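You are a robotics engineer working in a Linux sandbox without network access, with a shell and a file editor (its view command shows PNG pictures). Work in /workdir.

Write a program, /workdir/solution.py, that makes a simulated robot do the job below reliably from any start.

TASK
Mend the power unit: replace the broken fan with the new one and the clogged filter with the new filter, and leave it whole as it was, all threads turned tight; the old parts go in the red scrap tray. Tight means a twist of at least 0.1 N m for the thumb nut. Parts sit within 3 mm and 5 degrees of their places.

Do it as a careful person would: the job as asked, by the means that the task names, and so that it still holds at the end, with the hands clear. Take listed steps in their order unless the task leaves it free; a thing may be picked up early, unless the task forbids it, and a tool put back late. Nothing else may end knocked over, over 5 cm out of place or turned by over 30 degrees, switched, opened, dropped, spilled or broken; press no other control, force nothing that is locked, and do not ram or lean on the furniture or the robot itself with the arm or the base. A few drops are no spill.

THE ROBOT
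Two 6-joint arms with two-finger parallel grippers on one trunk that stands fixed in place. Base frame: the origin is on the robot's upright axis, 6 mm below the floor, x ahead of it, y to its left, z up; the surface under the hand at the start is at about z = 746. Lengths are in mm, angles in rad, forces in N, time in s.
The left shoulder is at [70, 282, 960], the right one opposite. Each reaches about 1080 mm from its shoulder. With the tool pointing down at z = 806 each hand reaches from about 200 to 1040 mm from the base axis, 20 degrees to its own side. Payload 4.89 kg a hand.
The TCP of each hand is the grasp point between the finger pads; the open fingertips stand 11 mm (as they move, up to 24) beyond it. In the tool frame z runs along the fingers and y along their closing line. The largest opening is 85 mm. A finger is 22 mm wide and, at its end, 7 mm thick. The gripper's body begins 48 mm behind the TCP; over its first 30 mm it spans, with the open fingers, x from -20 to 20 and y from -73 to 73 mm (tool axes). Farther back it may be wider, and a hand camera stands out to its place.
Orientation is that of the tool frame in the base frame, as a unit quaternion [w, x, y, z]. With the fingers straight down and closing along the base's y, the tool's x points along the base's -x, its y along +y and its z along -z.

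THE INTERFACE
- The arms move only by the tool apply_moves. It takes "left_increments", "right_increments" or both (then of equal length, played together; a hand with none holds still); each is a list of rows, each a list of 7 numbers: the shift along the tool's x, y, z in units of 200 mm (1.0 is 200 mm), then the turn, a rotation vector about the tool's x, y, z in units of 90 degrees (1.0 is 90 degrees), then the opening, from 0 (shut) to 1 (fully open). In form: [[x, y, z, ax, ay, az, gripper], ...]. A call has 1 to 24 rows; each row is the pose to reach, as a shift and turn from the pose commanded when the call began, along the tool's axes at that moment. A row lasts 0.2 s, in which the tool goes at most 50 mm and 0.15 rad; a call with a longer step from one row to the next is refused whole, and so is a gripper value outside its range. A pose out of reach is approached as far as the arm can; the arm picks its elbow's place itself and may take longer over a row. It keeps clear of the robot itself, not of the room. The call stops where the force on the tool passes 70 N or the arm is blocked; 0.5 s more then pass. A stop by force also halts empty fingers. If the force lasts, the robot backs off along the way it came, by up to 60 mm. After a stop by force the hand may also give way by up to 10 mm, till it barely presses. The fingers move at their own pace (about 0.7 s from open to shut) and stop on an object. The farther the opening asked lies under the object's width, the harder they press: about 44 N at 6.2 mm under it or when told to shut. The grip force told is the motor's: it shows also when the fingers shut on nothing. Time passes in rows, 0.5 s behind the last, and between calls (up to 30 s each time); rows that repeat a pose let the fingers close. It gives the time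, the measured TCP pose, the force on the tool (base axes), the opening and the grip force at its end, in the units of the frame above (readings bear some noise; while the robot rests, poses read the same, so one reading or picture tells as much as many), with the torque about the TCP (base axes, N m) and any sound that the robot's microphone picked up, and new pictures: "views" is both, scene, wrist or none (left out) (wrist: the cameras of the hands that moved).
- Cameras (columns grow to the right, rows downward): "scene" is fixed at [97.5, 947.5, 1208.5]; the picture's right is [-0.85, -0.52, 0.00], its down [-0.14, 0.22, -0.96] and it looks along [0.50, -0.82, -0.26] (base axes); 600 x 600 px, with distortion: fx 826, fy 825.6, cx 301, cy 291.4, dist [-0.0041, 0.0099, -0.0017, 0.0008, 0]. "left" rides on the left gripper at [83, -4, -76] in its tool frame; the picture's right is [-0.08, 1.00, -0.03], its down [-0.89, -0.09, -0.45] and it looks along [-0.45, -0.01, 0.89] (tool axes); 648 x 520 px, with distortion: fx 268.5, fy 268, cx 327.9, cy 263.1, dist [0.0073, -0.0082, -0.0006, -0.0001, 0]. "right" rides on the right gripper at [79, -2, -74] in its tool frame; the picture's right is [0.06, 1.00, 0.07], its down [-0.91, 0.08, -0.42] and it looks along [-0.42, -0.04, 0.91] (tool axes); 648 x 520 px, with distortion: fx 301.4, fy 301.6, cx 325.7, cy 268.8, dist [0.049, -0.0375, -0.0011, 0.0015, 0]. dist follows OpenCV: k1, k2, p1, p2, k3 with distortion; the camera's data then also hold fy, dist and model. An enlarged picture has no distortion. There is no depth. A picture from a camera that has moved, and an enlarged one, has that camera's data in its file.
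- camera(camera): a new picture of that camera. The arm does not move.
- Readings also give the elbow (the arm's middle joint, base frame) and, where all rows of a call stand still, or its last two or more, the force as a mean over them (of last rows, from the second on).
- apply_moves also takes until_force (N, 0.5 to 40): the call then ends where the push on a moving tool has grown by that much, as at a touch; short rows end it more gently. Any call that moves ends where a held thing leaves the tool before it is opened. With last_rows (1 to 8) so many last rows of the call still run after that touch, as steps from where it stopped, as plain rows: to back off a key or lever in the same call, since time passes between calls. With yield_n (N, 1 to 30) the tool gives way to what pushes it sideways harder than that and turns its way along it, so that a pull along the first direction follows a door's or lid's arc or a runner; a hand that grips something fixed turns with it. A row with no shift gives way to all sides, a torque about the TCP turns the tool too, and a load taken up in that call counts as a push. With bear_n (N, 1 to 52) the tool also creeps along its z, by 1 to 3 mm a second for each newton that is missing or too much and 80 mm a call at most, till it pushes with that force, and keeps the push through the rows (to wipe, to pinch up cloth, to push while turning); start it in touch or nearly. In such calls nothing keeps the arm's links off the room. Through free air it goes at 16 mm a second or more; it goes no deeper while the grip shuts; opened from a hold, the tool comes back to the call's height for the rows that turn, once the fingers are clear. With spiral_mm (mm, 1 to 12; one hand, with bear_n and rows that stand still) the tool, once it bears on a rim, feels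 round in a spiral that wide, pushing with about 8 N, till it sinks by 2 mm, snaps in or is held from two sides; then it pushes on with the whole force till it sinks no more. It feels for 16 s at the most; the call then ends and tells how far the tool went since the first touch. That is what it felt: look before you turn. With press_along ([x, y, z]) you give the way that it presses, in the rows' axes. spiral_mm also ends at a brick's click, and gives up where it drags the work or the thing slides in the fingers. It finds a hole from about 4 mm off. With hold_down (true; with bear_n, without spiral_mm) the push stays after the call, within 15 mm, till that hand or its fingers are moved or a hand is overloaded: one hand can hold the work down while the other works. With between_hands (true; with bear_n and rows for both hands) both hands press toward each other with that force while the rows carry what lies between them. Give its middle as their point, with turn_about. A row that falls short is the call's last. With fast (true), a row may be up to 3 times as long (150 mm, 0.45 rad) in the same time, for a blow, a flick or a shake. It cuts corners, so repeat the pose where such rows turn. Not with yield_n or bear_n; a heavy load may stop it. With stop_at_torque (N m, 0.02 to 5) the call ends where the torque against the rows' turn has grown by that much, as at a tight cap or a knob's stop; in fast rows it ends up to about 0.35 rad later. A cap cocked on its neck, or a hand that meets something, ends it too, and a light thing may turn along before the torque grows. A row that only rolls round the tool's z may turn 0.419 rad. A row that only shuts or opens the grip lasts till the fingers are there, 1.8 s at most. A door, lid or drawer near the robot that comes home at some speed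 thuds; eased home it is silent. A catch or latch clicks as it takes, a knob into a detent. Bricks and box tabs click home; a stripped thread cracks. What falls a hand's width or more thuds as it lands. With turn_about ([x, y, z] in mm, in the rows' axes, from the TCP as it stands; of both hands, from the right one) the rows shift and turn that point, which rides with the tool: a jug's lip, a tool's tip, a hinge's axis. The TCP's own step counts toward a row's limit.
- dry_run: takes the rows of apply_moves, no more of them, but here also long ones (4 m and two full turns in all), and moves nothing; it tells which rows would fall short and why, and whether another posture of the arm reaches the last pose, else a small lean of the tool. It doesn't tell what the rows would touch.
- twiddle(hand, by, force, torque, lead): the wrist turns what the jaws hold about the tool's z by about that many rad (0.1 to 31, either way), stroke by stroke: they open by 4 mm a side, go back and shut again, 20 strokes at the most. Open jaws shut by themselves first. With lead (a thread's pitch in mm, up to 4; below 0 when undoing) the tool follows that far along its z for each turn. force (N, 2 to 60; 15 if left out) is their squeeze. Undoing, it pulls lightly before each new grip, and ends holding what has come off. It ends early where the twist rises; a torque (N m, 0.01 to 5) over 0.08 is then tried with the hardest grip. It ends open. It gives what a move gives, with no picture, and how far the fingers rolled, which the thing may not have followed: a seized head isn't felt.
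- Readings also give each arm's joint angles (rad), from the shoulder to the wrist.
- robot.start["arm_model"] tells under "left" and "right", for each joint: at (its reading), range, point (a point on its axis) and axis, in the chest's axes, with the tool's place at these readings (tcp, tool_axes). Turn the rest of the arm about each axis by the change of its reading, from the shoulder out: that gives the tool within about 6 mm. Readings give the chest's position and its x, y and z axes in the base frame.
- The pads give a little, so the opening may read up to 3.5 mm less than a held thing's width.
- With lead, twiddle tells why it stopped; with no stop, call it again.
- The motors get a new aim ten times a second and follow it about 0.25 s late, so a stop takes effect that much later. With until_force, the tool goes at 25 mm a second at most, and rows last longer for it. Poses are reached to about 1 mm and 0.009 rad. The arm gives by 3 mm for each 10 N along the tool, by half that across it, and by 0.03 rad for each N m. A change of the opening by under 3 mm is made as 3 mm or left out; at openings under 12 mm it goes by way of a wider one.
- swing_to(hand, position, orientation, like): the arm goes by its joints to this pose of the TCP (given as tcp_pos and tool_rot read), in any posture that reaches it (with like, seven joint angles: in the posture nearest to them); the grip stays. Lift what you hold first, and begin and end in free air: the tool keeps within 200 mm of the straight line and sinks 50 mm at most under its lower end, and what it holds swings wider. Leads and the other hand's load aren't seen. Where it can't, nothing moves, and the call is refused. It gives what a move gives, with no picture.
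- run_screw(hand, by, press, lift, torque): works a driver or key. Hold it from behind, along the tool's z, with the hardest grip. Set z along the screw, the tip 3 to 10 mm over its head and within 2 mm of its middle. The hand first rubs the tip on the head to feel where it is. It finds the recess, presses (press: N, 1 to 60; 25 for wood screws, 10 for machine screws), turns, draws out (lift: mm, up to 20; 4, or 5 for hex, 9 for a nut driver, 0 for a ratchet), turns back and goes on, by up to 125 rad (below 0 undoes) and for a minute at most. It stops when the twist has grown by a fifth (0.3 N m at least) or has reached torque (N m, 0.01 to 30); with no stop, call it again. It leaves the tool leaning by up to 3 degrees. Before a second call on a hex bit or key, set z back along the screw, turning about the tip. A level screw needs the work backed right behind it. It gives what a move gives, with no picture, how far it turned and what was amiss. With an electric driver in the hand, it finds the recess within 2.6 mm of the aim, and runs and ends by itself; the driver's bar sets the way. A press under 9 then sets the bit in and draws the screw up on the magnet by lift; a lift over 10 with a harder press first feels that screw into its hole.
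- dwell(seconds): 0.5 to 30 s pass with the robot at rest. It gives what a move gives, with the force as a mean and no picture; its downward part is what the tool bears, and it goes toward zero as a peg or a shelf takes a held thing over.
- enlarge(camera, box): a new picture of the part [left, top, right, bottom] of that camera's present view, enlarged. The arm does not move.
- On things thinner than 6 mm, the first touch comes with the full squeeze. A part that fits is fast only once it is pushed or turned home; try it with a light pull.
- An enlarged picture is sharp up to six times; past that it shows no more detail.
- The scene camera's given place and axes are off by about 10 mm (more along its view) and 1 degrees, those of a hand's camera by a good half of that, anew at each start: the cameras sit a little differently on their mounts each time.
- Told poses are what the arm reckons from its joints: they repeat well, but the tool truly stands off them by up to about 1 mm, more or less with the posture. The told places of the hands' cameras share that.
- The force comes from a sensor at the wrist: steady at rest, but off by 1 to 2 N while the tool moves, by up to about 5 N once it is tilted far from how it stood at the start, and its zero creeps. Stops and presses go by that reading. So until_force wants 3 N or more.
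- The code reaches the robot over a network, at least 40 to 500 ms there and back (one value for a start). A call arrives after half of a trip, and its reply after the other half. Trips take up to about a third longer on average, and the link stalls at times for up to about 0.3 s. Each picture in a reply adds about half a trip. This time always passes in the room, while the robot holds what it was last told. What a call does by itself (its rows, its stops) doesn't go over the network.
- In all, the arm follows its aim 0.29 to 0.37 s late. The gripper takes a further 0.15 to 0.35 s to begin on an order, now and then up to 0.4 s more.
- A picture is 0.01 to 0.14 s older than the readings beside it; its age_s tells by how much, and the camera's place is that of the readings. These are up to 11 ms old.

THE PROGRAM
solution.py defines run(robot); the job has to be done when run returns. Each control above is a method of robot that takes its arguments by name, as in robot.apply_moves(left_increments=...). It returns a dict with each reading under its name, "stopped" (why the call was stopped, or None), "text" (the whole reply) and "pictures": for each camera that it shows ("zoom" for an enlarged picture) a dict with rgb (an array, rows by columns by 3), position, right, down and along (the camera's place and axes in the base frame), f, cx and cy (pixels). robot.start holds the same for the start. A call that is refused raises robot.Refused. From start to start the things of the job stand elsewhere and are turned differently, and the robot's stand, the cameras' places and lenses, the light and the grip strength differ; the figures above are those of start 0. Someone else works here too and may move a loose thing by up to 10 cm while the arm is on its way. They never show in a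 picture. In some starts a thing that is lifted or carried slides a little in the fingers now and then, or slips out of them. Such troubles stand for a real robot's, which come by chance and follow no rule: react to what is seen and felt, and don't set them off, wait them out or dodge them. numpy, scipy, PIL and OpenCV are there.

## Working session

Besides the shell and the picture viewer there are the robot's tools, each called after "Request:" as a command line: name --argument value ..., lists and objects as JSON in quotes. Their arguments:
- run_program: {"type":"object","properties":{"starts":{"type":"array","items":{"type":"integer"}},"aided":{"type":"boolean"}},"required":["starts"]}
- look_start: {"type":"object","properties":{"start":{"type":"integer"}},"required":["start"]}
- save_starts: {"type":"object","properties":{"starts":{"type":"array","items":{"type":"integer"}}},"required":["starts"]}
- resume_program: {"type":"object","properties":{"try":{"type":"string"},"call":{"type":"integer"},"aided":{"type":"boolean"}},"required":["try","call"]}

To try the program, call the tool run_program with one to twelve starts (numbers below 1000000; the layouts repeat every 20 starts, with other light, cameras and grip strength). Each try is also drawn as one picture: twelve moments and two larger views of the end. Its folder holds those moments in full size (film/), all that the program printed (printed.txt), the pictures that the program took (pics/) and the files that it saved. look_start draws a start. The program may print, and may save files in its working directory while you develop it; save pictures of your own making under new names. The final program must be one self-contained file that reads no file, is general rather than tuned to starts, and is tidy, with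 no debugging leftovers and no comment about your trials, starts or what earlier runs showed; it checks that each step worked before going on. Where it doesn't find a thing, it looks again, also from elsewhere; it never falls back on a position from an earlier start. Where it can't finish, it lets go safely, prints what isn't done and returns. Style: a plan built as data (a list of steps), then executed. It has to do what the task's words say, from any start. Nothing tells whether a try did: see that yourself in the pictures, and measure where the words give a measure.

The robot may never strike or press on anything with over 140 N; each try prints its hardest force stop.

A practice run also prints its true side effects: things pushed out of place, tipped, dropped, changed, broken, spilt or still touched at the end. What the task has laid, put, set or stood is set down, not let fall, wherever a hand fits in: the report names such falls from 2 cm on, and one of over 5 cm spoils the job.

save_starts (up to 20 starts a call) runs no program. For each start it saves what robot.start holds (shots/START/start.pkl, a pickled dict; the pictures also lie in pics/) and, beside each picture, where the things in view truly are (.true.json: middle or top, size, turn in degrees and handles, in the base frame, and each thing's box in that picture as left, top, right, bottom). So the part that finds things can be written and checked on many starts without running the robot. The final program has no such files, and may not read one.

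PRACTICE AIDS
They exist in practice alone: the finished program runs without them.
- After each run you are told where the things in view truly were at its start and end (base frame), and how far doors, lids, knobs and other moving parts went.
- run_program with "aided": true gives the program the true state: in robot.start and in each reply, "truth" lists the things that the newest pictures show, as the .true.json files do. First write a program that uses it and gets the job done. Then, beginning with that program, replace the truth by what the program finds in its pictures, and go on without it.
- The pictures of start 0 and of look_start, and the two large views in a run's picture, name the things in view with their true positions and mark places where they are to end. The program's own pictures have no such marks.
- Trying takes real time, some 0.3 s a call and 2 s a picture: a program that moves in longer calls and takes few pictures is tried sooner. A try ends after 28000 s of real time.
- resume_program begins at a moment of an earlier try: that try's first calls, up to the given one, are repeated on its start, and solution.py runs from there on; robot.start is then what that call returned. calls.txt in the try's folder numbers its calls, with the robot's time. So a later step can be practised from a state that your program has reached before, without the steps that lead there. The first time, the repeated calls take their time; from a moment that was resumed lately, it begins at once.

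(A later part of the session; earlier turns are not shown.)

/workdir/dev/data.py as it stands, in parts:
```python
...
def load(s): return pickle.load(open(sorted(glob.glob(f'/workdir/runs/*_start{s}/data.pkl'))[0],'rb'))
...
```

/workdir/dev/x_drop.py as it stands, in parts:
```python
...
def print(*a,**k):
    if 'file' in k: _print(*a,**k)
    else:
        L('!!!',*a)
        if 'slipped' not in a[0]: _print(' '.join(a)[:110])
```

Request:
run_program --starts '[402,405,409,411,412,414,415,418,20461,73506,310443,888817]'

```text
start 402: the program ran to its end; ended at 1288 s after 332 calls; force stops 0; side effects: none; picture: runs/020_start402/film.png
truly, at the start (base frame, mm): new fan middle [668.0, -236.0, 748.0], turned 141.0 degrees; new filter middle [754.0, -226.0, 752.0], turned -113.0 degrees; fan guard middle [670.0, 34.0, 825.0], turned -85.0 degrees; thumb nut middle [649.0, 51.0, 837.0], turned 11.0 degrees; thumb nut middle [690.0, 17.0, 836.0], turned -92.0 degrees; broken fan middle [670.0, 34.0, 804.0], turned -85.0 degrees; clogged filter middle [670.0, 34.0, 817.0], turned -85.0 degrees; red scrap tray top [602.0, 202.0, 743.0], turned 81.0 degrees; red scrap tray middle [602.0, 202.0, 753.0], turned -99.0 degrees; vented power unit middle [671.0, 12.0, 788.0], turned -85.0 degrees; blue plug middle [720.0, 413.0, 744.0], turned -81.0 degrees; filter rest middle [774.0, -248.0, 745.0], turned -138.0 degrees; blue data lead middle [615.0, 448.0, 742.0]; leaflet middle [948.0, 60.0, 870.0], turned -88.0 degrees; blue plug middle [693.0, 500.0, 744.0], turned -90.0 degrees
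truly, at the end (base frame, mm): new fan middle [669.0, 35.0, 804.0], turned -174.0 degrees; new filter middle [669.0, 34.0, 817.0], turned -174.0 degrees; fan guard middle [669.0, 34.0, 825.0], turned -84.0 degrees; thumb nut middle [648.0, 52.0, 836.0], turned -96.0 degrees; thumb nut middle [689.0, 18.0, 836.0], turned 94.0 degrees; broken fan middle [607.0, 234.0, 753.0], turned -9.0 degrees; clogged filter middle [598.0, 170.0, 747.0], turned -9.0 degrees; red scrap tray top [602.0, 202.0, 743.0], turned 81.0 degrees; blue data lead middle [615.0, 448.0, 742.0]; blue plug middle [693.0, 500.0, 744.0], turned -90.0 degrees; blue plug middle [720.0, 413.0, 744.0], turned -81.0 degrees; green plug middle [715.0, 609.0, 744.0], turned -40.0 degrees; red scrap tray middle [602.0, 202.0, 753.0], turned -99.0 degrees
The power unit is mended.

start 405: the program ran to its end; ended at 1200 s after 329 calls; force stops 0; side effects: none; picture: runs/020_start405/film.png
truly, at the start (base frame, mm): new fan middle [739.0, -136.0, 745.0], turned 15.0 degrees; new filter middle [585.0, -209.0, 748.0], turned -110.0 degrees; fan guard middle [707.0, 53.0, 828.0], turned -87.0 degrees; thumb nut middle [685.0, 72.0, 840.0], turned 122.0 degrees; thumb nut middle [728.0, 34.0, 840.0], turned -163.0 degrees; broken fan middle [707.0, 53.0, 805.0], turned -87.0 degrees; clogged filter middle [707.0, 53.0, 820.0], turned -87.0 degrees; red scrap tray top [737.0, 206.0, 739.0], turned 67.0 degrees; filter rest middle [603.0, -237.0, 741.0], turned -84.0 degrees; vented power unit middle [707.0, 28.0, 788.0], turned -87.0 degrees; red scrap tray middle [737.0, 206.0, 748.0], turned -113.0 degrees
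truly, at the end (base frame, mm): new fan middle [707.0, 53.0, 805.0], turned 3.0 degrees; new filter middle [707.0, 52.0, 820.0], turned -87.0 degrees; fan guard middle [707.0, 52.0, 828.0], turned -87.0 degrees; thumb nut middle [685.0, 72.0, 839.0], turned 145.0 degrees; thumb nut middle [728.0, 33.0, 839.0], turned -127.0 degrees; broken fan middle [724.0, 175.0, 749.0], turned 157.0 degrees; clogged filter middle [750.0, 236.0, 743.0], turned -23.0 degrees; red scrap tray top [737.0, 206.0, 739.0], turned 67.0 degrees; blue data lead middle [748.0, 495.0, 738.0]; filter rest middle [603.0, -237.0, 741.0], turned -84.0 degrees; green plug middle [746.0, 613.0, 740.0], turned -47.0 degrees
The power unit is mended.

start 409: the program ran to its end; ended at 1262 s after 346 calls; force stops 0; side effects: none; picture: runs/020_start409/film.png
truly, at the start (base frame, mm): new fan middle [687.0, -122.0, 750.0], turned -138.0 degrees; new filter middle [835.0, -186.0, 751.0], turned -112.0 degrees; fan guard middle [730.0, 58.0, 826.0], turned -95.0 degrees; thumb nut middle [714.0, 79.0, 837.0], turned 102.0 degrees; thumb nut middle [747.0, 38.0, 837.0], turned 23.0 degrees; broken fan middle [730.0, 58.0, 805.0], turned -96.0 degrees; clogged filter middle [730.0, 58.0, 818.0], turned -96.0 degrees; red scrap tray top [640.0, 193.0, 745.0], turned 123.0 degrees; filter rest middle [827.0, -228.0, 747.0], turned -120.0 degrees; red scrap tray middle [640.0, 193.0, 754.0], turned -57.0 degrees; vented power unit middle [727.0, 36.0, 789.0], turned -96.0 degrees; blue data lead middle [685.0, 432.0, 743.0]; blue plug middle [752.0, 483.0, 746.0], turned -26.0 degrees; blue plug middle [733.0, 523.0, 746.0], turned -36.0 degrees
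truly, at the end (base frame, mm): new fan middle [730.0, 58.0, 805.0], turned -95.0 degrees; new filter middle [730.0, 59.0, 818.0], turned 175.0 degrees; fan guard middle [730.0, 59.0, 826.0], turned -95.0 degrees; thumb nut middle [713.0, 79.0, 836.0], turned 123.0 degrees; thumb nut middle [747.0, 38.0, 836.0], turned -145.0 degrees; broken fan middle [621.0, 221.0, 754.0], turned -147.0 degrees; clogged filter middle [658.0, 164.0, 748.0], turned -147.0 degrees; red scrap tray top [640.0, 193.0, 745.0], turned 123.0 degrees; blue data lead middle [685.0, 432.0, 743.0]; blue plug middle [733.0, 523.0, 746.0], turned -36.0 degrees; blue plug middle [752.0, 483.0, 746.0], turned -26.0 degrees; red scrap tray middle [640.0, 193.0, 754.0], turned -57.0 degrees
fit the new fan: the new fan isn't where it was
The power unit is mended.

start 411: the program ran to its end; ended at 1253 s after 344 calls; force stops 0; side effects: none; picture: runs/020_start411/film.png
truly, at the start (base frame, mm): new fan middle [439.0, 11.0, 754.0], turned 136.0 degrees; new filter middle [539.0, 77.0, 749.0], turned -80.0 degrees; fan guard middle [544.0, 212.0, 830.0], turned -79.0 degrees; thumb nut middle [522.0, 226.0, 841.0], turned -173.0 degrees; thumb nut middle [566.0, 197.0, 841.0], turned 8.0 degrees; broken fan middle [544.0, 212.0, 809.0], turned -79.0 degrees; clogged filter middle [544.0, 212.0, 822.0], turned -79.0 degrees; red scrap tray top [608.0, 403.0, 749.0], turned 106.0 degrees; filter rest middle [588.0, 51.0, 751.0], turned -82.0 degrees; blue plug middle [563.0, 611.0, 750.0], turned -121.0 degrees; red scrap tray middle [608.0, 403.0, 758.0], turned -74.0 degrees; blue plug middle [623.0, 684.0, 750.0], turned -134.0 degrees; vented power unit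 middle [547.0, 189.0, 793.0], turned -79.0 degrees; blue data lead middle [518.0, 701.0, 747.0]; leaflet middle [848.0, 327.0, 871.0], turned -80.0 degrees; green plug middle [614.0, 831.0, 750.0], turned -85.0 degrees
truly, at the end (base frame, mm): new fan middle [543.0, 213.0, 809.0], turned 102.0 degrees; new filter middle [542.0, 212.0, 822.0], turned -168.0 degrees; fan guard middle [542.0, 212.0, 830.0], turned -78.0 degrees; thumb nut middle [520.0, 227.0, 841.0], turned -155.0 degrees; thumb nut middle [565.0, 198.0, 841.0], turned -155.0 degrees; broken fan middle [599.0, 432.0, 758.0], turned -164.0 degrees; clogged filter middle [616.0, 373.0, 753.0], turned -164.0 degrees; red scrap tray top [608.0, 403.0, 749.0], turned 106.0 degrees; red scrap tray middle [608.0, 403.0, 758.0], turned -74.0 degrees; blue plug middle [563.0, 611.0, 750.0], turned -121.0 degrees; blue data lead middle [518.0, 701.0, 747.0]; blue plug middle [623.0, 684.0, 750.0], turned -134.0 degrees; vented power unit middle [546.0, 190.0, 793.0], turned -78.0 degrees
screw on the near thumb nut: the near thumb nut isn't where it was
The power unit is mended.

start 412: the program ran to its end; ended at 1203 s after 333 calls; force stops 0; side effects: none; picture: runs/020_start412/film.png
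truly, at the start (base frame, mm): new fan middle [492.0, -98.0, 749.0], turned -122.0 degrees; new filter middle [443.0, -223.0, 743.0], turned -134.0 degrees; fan guard middle [574.0, 51.0, 832.0], turned -101.0 degrees; thumb nut middle [558.0, 75.0, 844.0], turned -101.0 degrees; thumb nut middle [590.0, 27.0, 844.0], turned 80.0 degrees; broken fan middle [574.0, 51.0, 810.0], turned -101.0 degrees; clogged filter middle [574.0, 51.0, 824.0], turned -101.0 degrees; red scrap tray top [668.0, 196.0, 743.0], turned 101.0 degrees; red scrap tray middle [668.0, 196.0, 751.0], turned -79.0 degrees; vented power unit middle [568.0, 27.0, 792.0], turned -101.0 degrees; filter rest middle [427.0, -286.0, 745.0], turned -88.0 degrees; leaflet middle [843.0, -82.0, 869.0], turned -94.0 degrees; blue plug middle [745.0, 445.0, 744.0], turned -106.0 degrees; blue data lead middle [664.0, 510.0, 742.0]; blue plug middle [750.0, 501.0, 744.0], turned -129.0 degrees
truly, at the end (base frame, mm): new fan middle [574.0, 50.0, 810.0], turned -102.0 degrees; new filter middle [575.0, 50.0, 824.0], turned -102.0 degrees; fan guard middle [575.0, 50.0, 832.0], turned -102.0 degrees; thumb nut middle [559.0, 74.0, 844.0], turned -140.0 degrees; thumb nut middle [590.0, 26.0, 844.0], turned -143.0 degrees; broken fan middle [661.0, 227.0, 753.0], turned -169.0 degrees; clogged filter middle [673.0, 165.0, 747.0], turned -168.0 degrees; red scrap tray top [668.0, 196.0, 743.0], turned 101.0 degrees; blue data lead middle [664.0, 510.0, 742.0]; filter rest middle [427.0, -286.0, 745.0], turned -88.0 degrees; blue plug middle [745.0, 445.0, 744.0], turned -106.0 degrees; blue plug middle [750.0, 501.0, 744.0], turned -129.0 degrees; green plug middle [732.0, 588.0, 744.0], turned -87.0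 degrees
The power unit is mended.

start 414: the program ran to its end; ended at 1308 s after 377 calls; force stops 0; side effects: none; picture: runs/020_start414/film.png
truly, at the start (base frame, mm): new fan middle [600.0, -28.0, 751.0], turned -179.0 degrees; new filter middle [496.0, -152.0, 753.0], turned -96.0 degrees; fan guard middle [486.0, 106.0, 831.0], turned -95.0 degrees; thumb nut middle [468.0, 127.0, 842.0], turned 132.0 degrees; thumb nut middle [504.0, 84.0, 843.0], turned -14.0 degrees; broken fan middle [486.0, 106.0, 809.0], turned -95.0 degrees; clogged filter middle [486.0, 106.0, 823.0], turned -95.0 degrees; red scrap tray top [390.0, 251.0, 745.0], turned 95.0 degrees; leaflet middle [776.0, 183.0, 872.0], turned -84.0 degrees; blue plug middle [577.0, 481.0, 746.0], turned -118.0 degrees; blue plug middle [629.0, 547.0, 746.0], turned -106.0 degrees; blue data lead middle [523.0, 558.0, 744.0]; filter rest middle [499.0, -186.0, 747.0], turned -105.0 degrees; red scrap tray middle [390.0, 251.0, 754.0], turned -85.0 degrees; vented power unit middle [483.0, 82.0, 792.0], turned -95.0 degrees
truly, at the end (base frame, mm): new fan middle [486.0, 105.0, 809.0], turned 174.0 degrees; new filter middle [486.0, 106.0, 823.0], turned 174.0 degrees; fan guard middle [486.0, 106.0, 830.0], turned -95.0 degrees; thumb nut middle [468.0, 127.0, 842.0], turned 129.0 degrees; thumb nut middle [504.0, 84.0, 842.0], turned 144.0 degrees; broken fan middle [387.0, 281.0, 755.0], turned -175.0 degrees; clogged filter middle [393.0, 221.0, 749.0], turned -175.0 degrees; red scrap tray top [390.0, 251.0, 745.0], turned 95.0 degrees; blue plug middle [577.0, 481.0, 746.0], turned -118.0 degrees; blue data lead middle [523.0, 558.0, 744.0]; blue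 plug middle [629.0, 547.0, 746.0], turned -106.0 degrees; red scrap tray middle [390.0, 251.0, 754.0], turned -85.0 degrees; green plug middle [587.0, 716.0, 746.0], turned -85.0 degrees; filter rest middle [500.0, -185.0, 747.0], turned -109.0 degrees
fit the new filter: the new filter slipped out of the fingers
fit the new filter: the new filter isn't where it was
The power unit is mended.

start 415: the program ran to its end; ended at 1202 s after 349 calls; force stops 0; side effects: none; picture: runs/020_start415/film.png
truly, at the start (base frame, mm): new fan middle [629.0, -345.0, 749.0], turned -57.0 degrees; new filter middle [530.0, -132.0, 744.0], turned -124.0 degrees; fan guard middle [654.0, -42.0, 826.0], turned -107.0 degrees; thumb nut middle [641.0, -18.0, 837.0], turned 158.0 degrees; thumb nut middle [666.0, -65.0, 838.0], turned 168.0 degrees; broken fan middle [654.0, -42.0, 805.0], turned -107.0 degrees; clogged filter middle [654.0, -42.0, 818.0], turned -107.0 degrees; red scrap tray top [657.0, 118.0, 744.0], turned 69.0 degrees; red scrap tray middle [657.0, 118.0, 753.0], turned -111.0 degrees; blue plug middle [811.0, 307.0, 745.0], turned -114.0 degrees; vented power unit middle [646.0, -63.0, 789.0], turned -107.0 degrees; blue data lead middle [760.0, 391.0, 742.0]; leaflet middle [906.0, -100.0, 881.0], turned -104.0 degrees; filter rest middle [475.0, -160.0, 746.0], turned -84.0 degrees; blue plug middle [877.0, 403.0, 745.0], turned -102.0 degrees
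truly, at the end (base frame, mm): new fan middle [654.0, -42.0, 805.0], turned -17.0 degrees; new filter middle [654.0, -43.0, 818.0], turned -107.0 degrees; fan guard middle [654.0, -42.0, 826.0], turned -107.0 degrees; thumb nut middle [641.0, -19.0, 837.0], turned 105.0 degrees; thumb nut middle [666.0, -66.0, 837.0], turned 105.0 degrees; broken fan middle [645.0, 87.0, 753.0], turned 158.0 degrees; clogged filter middle [671.0, 150.0, 748.0], turned -21.0 degrees; red scrap tray top [657.0, 118.0, 744.0], turned 69.0 degrees; blue data lead middle [760.0, 391.0, 742.0]; filter rest middle [475.0, -160.0, 746.0], turned -84.0 degrees
fit the new filter: the new filter isn't where it was
The power unit is mended.

start 418: the program ran to its end; ended at 1196 s after 333 calls; force stops 0; side effects: none; picture: runs/020_start418/film.png
truly, at the start (base frame, mm): new fan middle [677.0, -289.0, 747.0], turned -174.0 degrees; new filter middle [656.0, -218.0, 748.0], turned -80.0 degrees; fan guard middle [661.0, -4.0, 822.0], turned -114.0 degrees; thumb nut middle [652.0, 21.0, 834.0], turned 162.0 degrees; thumb nut middle [671.0, -29.0, 834.0], turned -10.0 degrees; broken fan middle [661.0, -4.0, 802.0], turned -114.0 degrees; clogged filter middle [661.0, -4.0, 815.0], turned -114.0 degrees; red scrap tray top [719.0, 144.0, 741.0], turned 86.0 degrees; red scrap tray middle [719.0, 144.0, 751.0], turned -94.0 degrees; vented power unit middle [651.0, -24.0, 786.0], turned -114.0 degrees; filter rest middle [689.0, -205.0, 743.0], turned -98.0 degrees; blue data lead middle [776.0, 370.0, 740.0]; blue plug middle [852.0, 376.0, 742.0], turned -48.0 degrees
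truly, at the end (base frame, mm): new fan middle [661.0, -4.0, 802.0], turned 155.0 degrees; new filter middle [661.0, -4.0, 815.0], turned -114.0 degrees; fan guard middle [661.0, -5.0, 822.0], turned -114.0 degrees; thumb nut middle [652.0, 20.0, 833.0], turned -141.0 degrees; thumb nut middle [671.0, -29.0, 833.0], turned -140.0 degrees; broken fan middle [717.0, 108.0, 751.0], turned -94.0 degrees; clogged filter middle [722.0, 178.0, 745.0], turned -4.0 degrees; red scrap tray top [719.0, 143.0, 741.0], turned 86.0 degrees; blue data lead middle [776.0, 370.0, 740.0]
The power unit is mended.

start 20461: the program ran to its end; ended at 1255 s after 327 calls; force stops 0; side effects: none; picture: runs/020_start20461/film.png
truly, at the start (base frame, mm): new fan middle [680.0, -201.0, 741.0], turned 22.0 degrees; new filter middle [574.0, -182.0, 735.0], turned -107.0 degrees; fan guard middle [601.0, 16.0, 817.0], turned -85.0 degrees; thumb nut middle [580.0, 33.0, 828.0], turned -85.0 degrees; thumb nut middle [621.0, -1.0, 829.0], turned -136.0 degrees; broken fan middle [601.0, 16.0, 796.0], turned -85.0 degrees; clogged filter middle [601.0, 16.0, 809.0], turned -85.0 degrees; red scrap tray top [598.0, 180.0, 735.0], turned 46.0 degrees; blue plug middle [749.0, 351.0, 736.0], turned -78.0 degrees; red scrap tray middle [598.0, 180.0, 744.0], turned -134.0 degrees; blue data lead middle [701.0, 428.0, 734.0]; filter rest middle [546.0, -228.0, 737.0], turned -93.0 degrees; leaflet middle [834.0, 71.0, 856.0], turned -105.0 degrees; blue plug middle [822.0, 478.0, 736.0], turned -86.0 degrees; vented power unit middle [602.0, -6.0, 780.0], turned -85.0 degrees; green plug middle [838.0, 563.0, 736.0], turned -56.0 degrees
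truly, at the end (base frame, mm): new fan middle [601.0, 16.0, 796.0], turned 6.0 degrees; new filter middle [601.0, 16.0, 809.0], turned -174.0 degrees; fan guard middle [601.0, 16.0, 817.0], turned -85.0 degrees; thumb nut middle [580.0, 33.0, 828.0], turned 131.0 degrees; thumb nut middle [621.0, -1.0, 828.0], turned -122.0 degrees; broken fan middle [622.0, 203.0, 744.0], turned -44.0 degrees; clogged filter middle [575.0, 155.0, 739.0], turned -44.0 degrees; red scrap tray top [598.0, 180.0, 735.0], turned 46.0 degrees; blue data lead middle [701.0, 428.0, 734.0]; filter rest middle [546.0, -228.0, 737.0], turned -93.0 degrees; blue plug middle [749.0, 351.0, 736.0], turned -78.0 degrees
The power unit is mended.

start 73506: the program ran to its end; ended at 1245 s after 353 calls; force stops 0; side effects: none; picture: runs/020_start73506/film.png
truly, at the start (base frame, mm): new fan middle [605.0, 77.0, 740.0], turned -173.0 degrees; new filter middle [574.0, -131.0, 741.0], turned -99.0 degrees; fan guard middle [501.0, 47.0, 815.0], turned -98.0 degrees; thumb nut middle [486.0, 68.0, 826.0], turned -98.0 degrees; thumb nut middle [517.0, 26.0, 827.0], turned 62.0 degrees; broken fan middle [501.0, 47.0, 795.0], turned -98.0 degrees; clogged filter middle [501.0, 47.0, 808.0], turned -98.0 degrees; red scrap tray top [524.0, 225.0, 735.0], turned 85.0 degrees; filter rest middle [527.0, -134.0, 737.0], turned -131.0 degrees; vented power unit middle [497.0, 26.0, 779.0], turned -98.0 degrees; blue data lead middle [586.0, 435.0, 734.0]; red scrap tray middle [524.0, 225.0, 744.0], turned -95.0 degrees; blue plug middle [695.0, 443.0, 736.0], turned -50.0 degrees; leaflet middle [812.0, 10.0, 862.0], turned -77.0 degrees; blue plug middle [610.0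, 550.0, 736.0], turned -37.0 degrees; green plug middle [609.0, 601.0, 736.0], turned -61.0 degrees
truly, at the end (base frame, mm): new fan middle [502.0, 47.0, 795.0], turned 172.0 degrees; new filter middle [502.0, 47.0, 808.0], turned 172.0 degrees; fan guard middle [502.0, 47.0, 815.0], turned -98.0 degrees; thumb nut middle [486.0, 68.0, 826.0], turned -156.0 degrees; thumb nut middle [517.0, 26.0, 826.0], turned -167.0 degrees; broken fan middle [527.0, 258.0, 744.0], turned -5.0 degrees; clogged filter middle [521.0, 191.0, 739.0], turned -5.0 degrees; red scrap tray top [524.0, 225.0, 735.0], turned 85.0 degrees; blue data lead middle [586.0, 435.0, 734.0]; blue plug middle [610.0, 550.0, 736.0], turned -37.0 degrees; green plug middle [609.0, 601.0, 736.0], turned -61.0 degrees; blue plug middle [695.0, 443.0, 736.0], turned -50.0 degrees; red scrap tray middle [524.0, 225.0, 744.0], turned -95.0 degrees
fit the new filter: the new filter isn't where it was
The power unit is mended.

start 310443: the program ran to its end; ended at 1332 s after 351 calls; force stops 0; side effects: none; picture: runs/020_start310443/film.png
truly, at the start (base frame, mm): new fan middle [728.0, -46.0, 741.0], turned -169.0 degrees; new filter middle [826.0, -184.0, 736.0], turned -75.0 degrees; fan guard middle [876.0, -37.0, 818.0], turned -98.0 degrees; thumb nut middle [860.0, -16.0, 829.0], turned 82.0 degrees; thumb nut middle [893.0, -59.0, 830.0], turned 79.0 degrees; broken fan middle [876.0, -37.0, 797.0], turned -98.0 degrees; clogged filter middle [876.0, -37.0, 811.0], turned -98.0 degrees; red scrap tray top [846.0, 172.0, 736.0], turned 72.0 degrees; filter rest middle [777.0, -212.0, 738.0], turned -95.0 degrees; red scrap tray middle [846.0, 172.0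, 745.0], turned -108.0 degrees; vented power unit middle [872.0, -60.0, 781.0], turned -98.0 degrees
truly, at the end (base frame, mm): new fan middle [873.0, -36.0, 797.0], turned -97.0 degrees; new filter middle [873.0, -36.0, 811.0], turned -97.0 degrees; fan guard middle [873.0, -37.0, 818.0], turned -97.0 degrees; thumb nut middle [856.0, -15.0, 829.0], turned 166.0 degrees; thumb nut middle [889.0, -57.0, 829.0], turned 150.0 degrees; broken fan middle [856.0, 202.0, 745.0], turned -18.0 degrees; clogged filter middle [836.0, 140.0, 740.0], turned -18.0 degrees; red scrap tray top [846.0, 172.0, 736.0], turned 72.0 degrees
The power unit is mended.

start 888817: the program ran to its end; ended at 1420 s after 348 calls; force stops 0; side effects: none; picture: runs/020_start888817/film.png
truly, at the start (base frame, mm): new fan middle [714.0, -176.0, 755.0], turned 18.0 degrees; new filter middle [836.0, -196.0, 759.0], turned -118.0 degrees; fan guard middle [727.0, -33.0, 834.0], turned -99.0 degrees; thumb nut middle [711.0, -11.0, 845.0], turned -99.0 degrees; thumb nut middle [743.0, -56.0, 845.0], turned -99.0 degrees; broken fan middle [727.0, -33.0, 813.0], turned -99.0 degrees; clogged filter middle [727.0, -33.0, 826.0], turned -99.0 degrees; red scrap tray top [691.0, 173.0, 749.0], turned 97.0 degrees; red scrap tray middle [691.0, 173.0, 758.0], turned -83.0 degrees; vented power unit middle [723.0, -56.0, 796.0], turned -99.0 degrees; filter rest middle [813.0, -178.0, 752.0], turned -136.0 degrees
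truly, at the end (base frame, mm): new fan middle [728.0, -34.0, 813.0], turned -10.0 degrees; new filter middle [727.0, -34.0, 826.0], turned -100.0 degrees; fan guard middle [728.0, -34.0, 834.0], turned -100.0 degrees; thumb nut middle [711.0, -11.0, 845.0], turned -146.0 degrees; thumb nut middle [743.0, -56.0, 845.0], turned -144.0 degrees; broken fan middle [687.0, 204.0, 759.0], turned -173.0 degrees; clogged filter middle [695.0, 143.0, 753.0], turned -172.0 degrees; red scrap tray top [691.0, 173.0, 749.0], turned 97.0 degrees; blue data lead middle [686.0, 408.0, 748.0]; green plug middle [734.0, 569.0, 751.0], turned -128.0 degrees; blue plug middle [752.0, 500.0, 751.0], turned -35.0 degrees; blue plug middle [787.0, 373.0, 751.0], turned -86.0 degrees
fit the new fan: the new fan isn't where it was
The power unit is mended.
```

View /workdir/runs/020_start414/film.png

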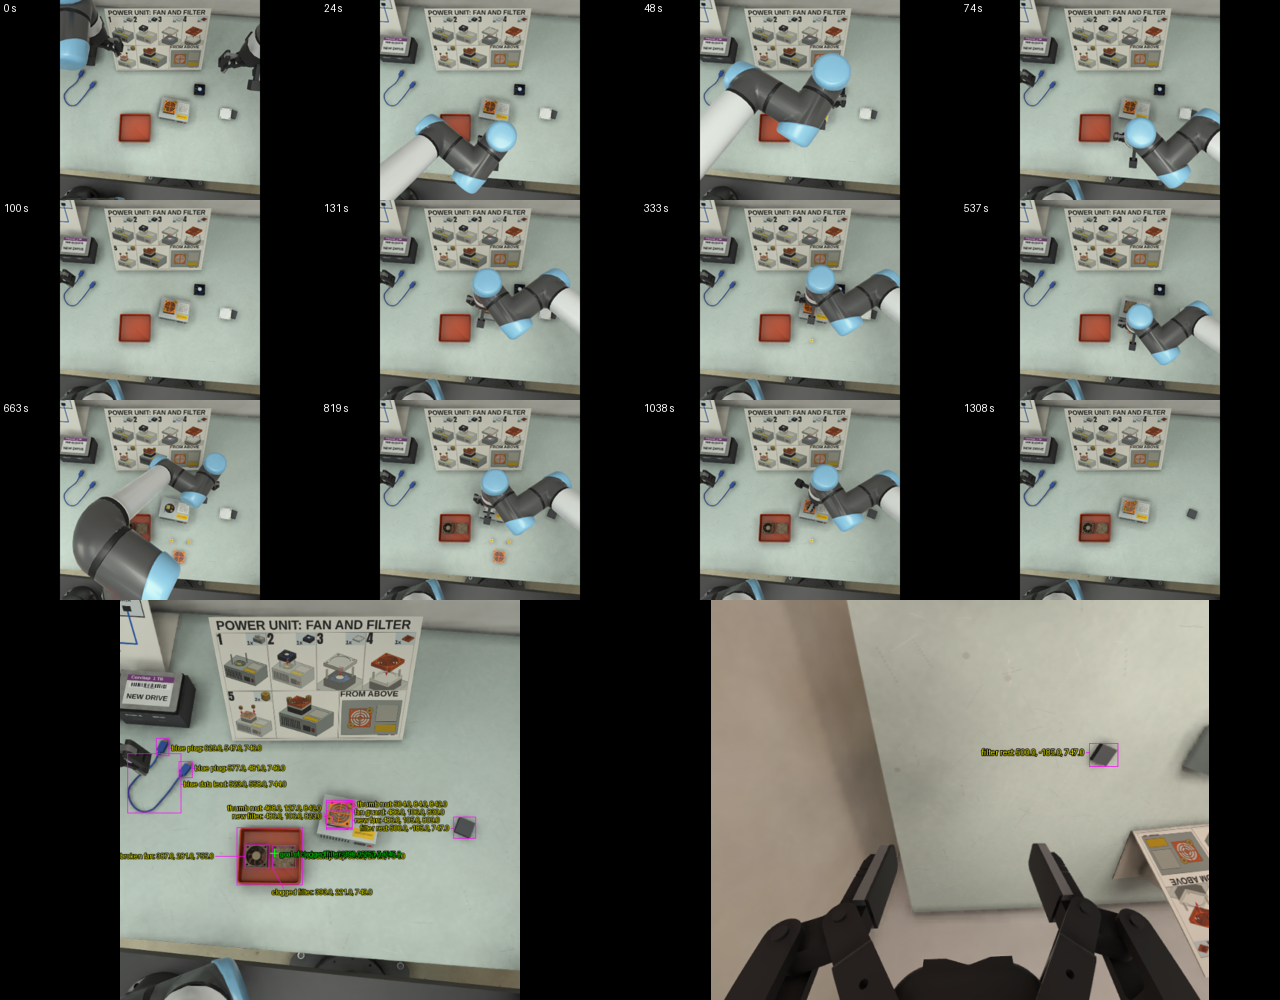

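View /workdir/runs/020_start310443/film.png

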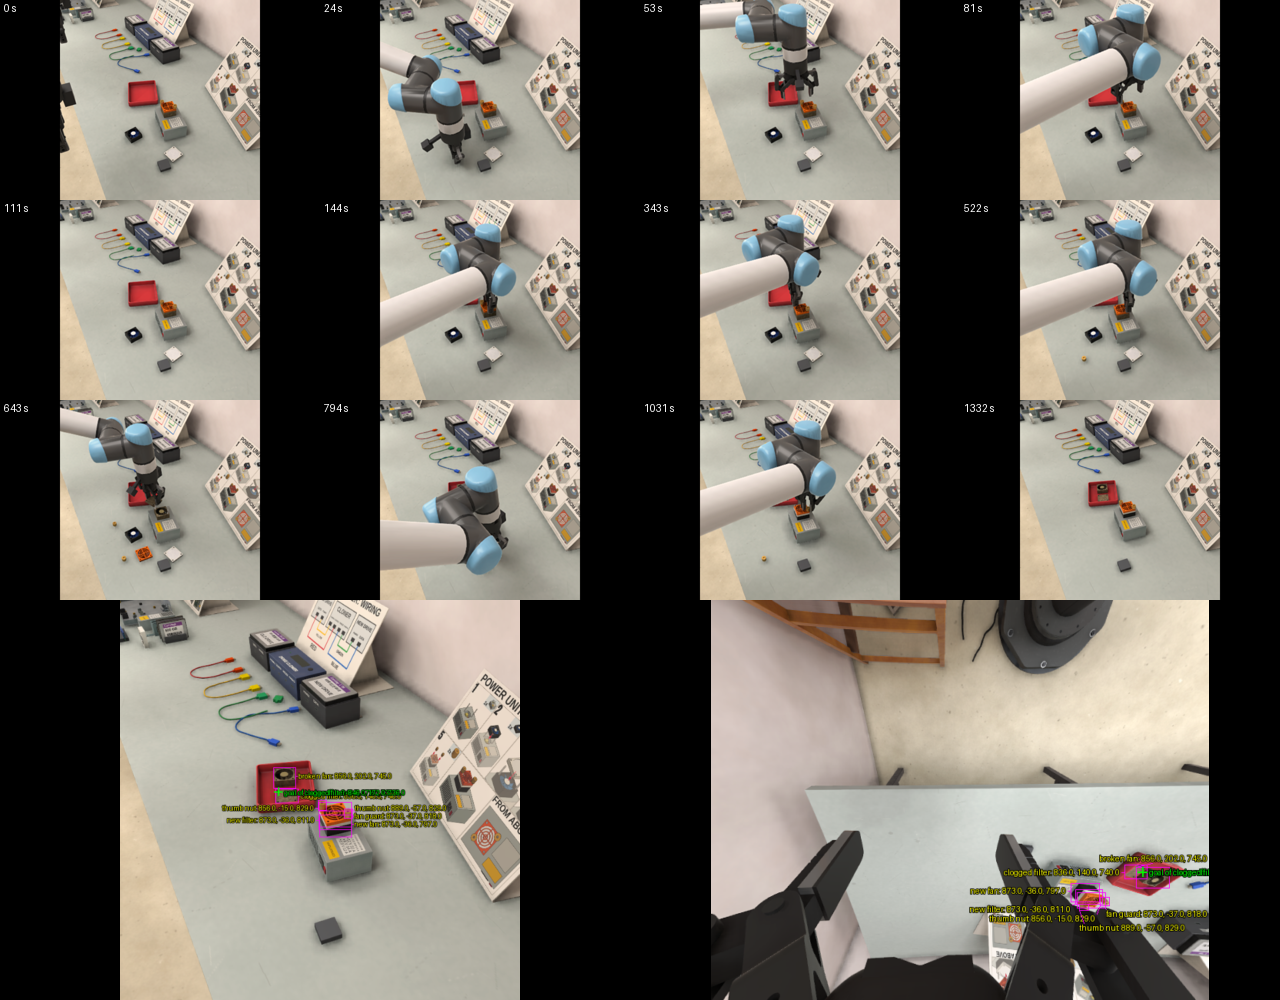

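```bash
cd /workdir; ls runs/020_start414 runs/020_start414/film; ls runs/020_start414/pics | tail -12; cmp solution.py runs/020_start414/solution.py && echo same
```

```text
runs/020_start414:
calls.txt
film
film.png
pics
printed.txt
solution.py

runs/020_start414/film:
00_0s.png
01_24s.png
02_48s.png
03_74s.png
04_100s.png
05_131s.png
06_333s.png
07_537s.png
08_663s.png
09_819s.png
10_1038s.png
11_1308s.png
401_zoom.json
401_zoom.png
402_zoom.json
402_zoom.png
414_zoom.json
414_zoom.png
415_zoom.json
415_zoom.png
418_left.json
418_left.png
420_left.json
420_left.png
same
```

```bash
cd /workdir && tail -25 runs/020_start414/calls.txt | cut -c1-200; python3 - <<'E'
import glob,json,os,numpy as np,cv2
ends={402:(669,34,825),405:(707,52,828),409:(730,59,826),411:(542,212,830),412:(575,50,832),414:(486,106,830),415:(654,-42,826),418:(661,-5,822),20461:(601,16,817),73506:(502,47,815),310443:(873,-37,818),888817:(728,-34,834)}
ims=[]
for s,p in ends.items():
    best=None
    for f in sorted(glob.glob(f'runs/020_start{s}/pics/*_zoom.json')):
        d=json.load(open(f))
        if best is None and s==402: print(d.keys())
        pos=np.array(d['position']); v=np.array(p)-pos
        z=v@np.array(d['along']); u=d['f']*(v@np.array(d['right']))/z+d['cx']; w=d['f']*(v@np.array(d['down']))/z+d['cy']
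        if 100<u<548 and 80<w<440 and d['f']/z<4.5: best=f
        elif best is None: best=f
    im=cv2.imread(best.replace('.json','.png')); im=cv2.resize(im,(389,312)); cv2.putText(im,f'{s} {os.path.basename(best)[:3]}',(5,22),0,.7,(0,255,255),2); ims.append(im)
cv2.imwrite('/tmp/ends.png',np.vstack([np.hstack(ims[i:i+4]) for i in (0,4,8)]))
E
```

```text
353 1110.3 s apply_moves
354 1112.3 s apply_moves
355 1113.7 s apply_moves
356 1115.3 s apply_moves
357 1116.7 s apply_moves
358 1117.7 s apply_moves
359 1117.8 s enlarge
360 1118.5 s enlarge
361 1120.6 s apply_moves
362 1123.8 s apply_moves
363 1126.8 s apply_moves
364 1190.5 s twiddle
365 1254.1 s twiddle
366 1290.9 s twiddle
367 1292.9 s apply_moves
368 1294.7 s apply_moves
369 1296.3 s apply_moves
370 1296.4 s enlarge
371 1297.0 s enlarge
372 1301.2 s apply_moves
373 1303.4 s apply_moves
374 1303.5 s camera
375 1305.0 s apply_moves
376 1305.2 s camera
377 1307.7 s apply_moves
dict_keys(['position', 'right', 'down', 'along', 'f', 'cx', 'cy', 'age_s'])
```

View /tmp/ends.png

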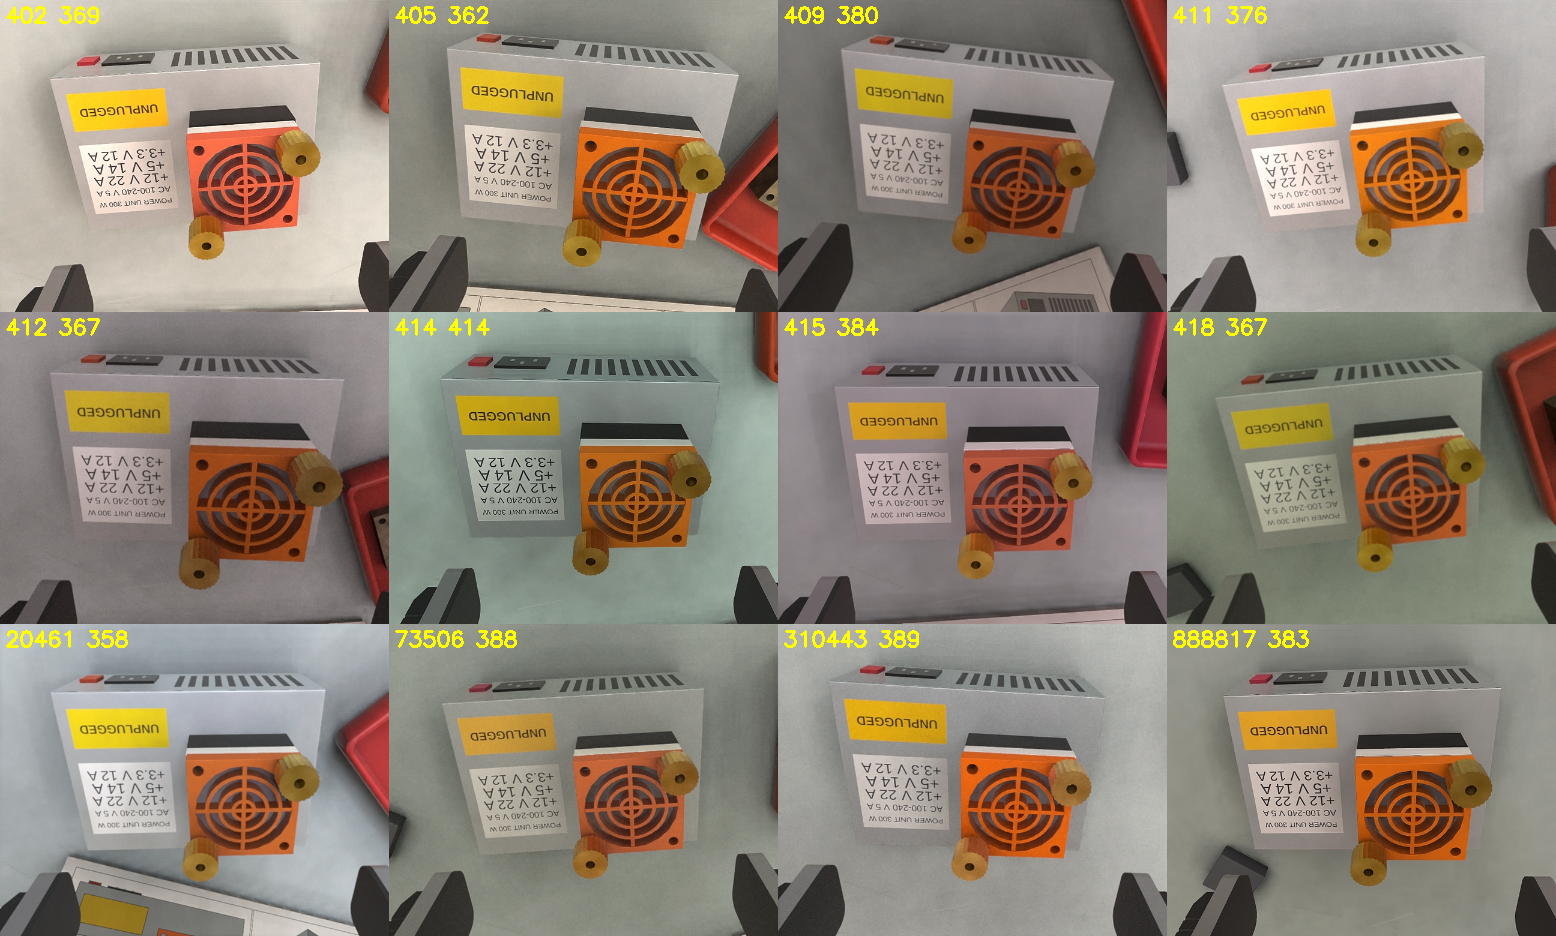

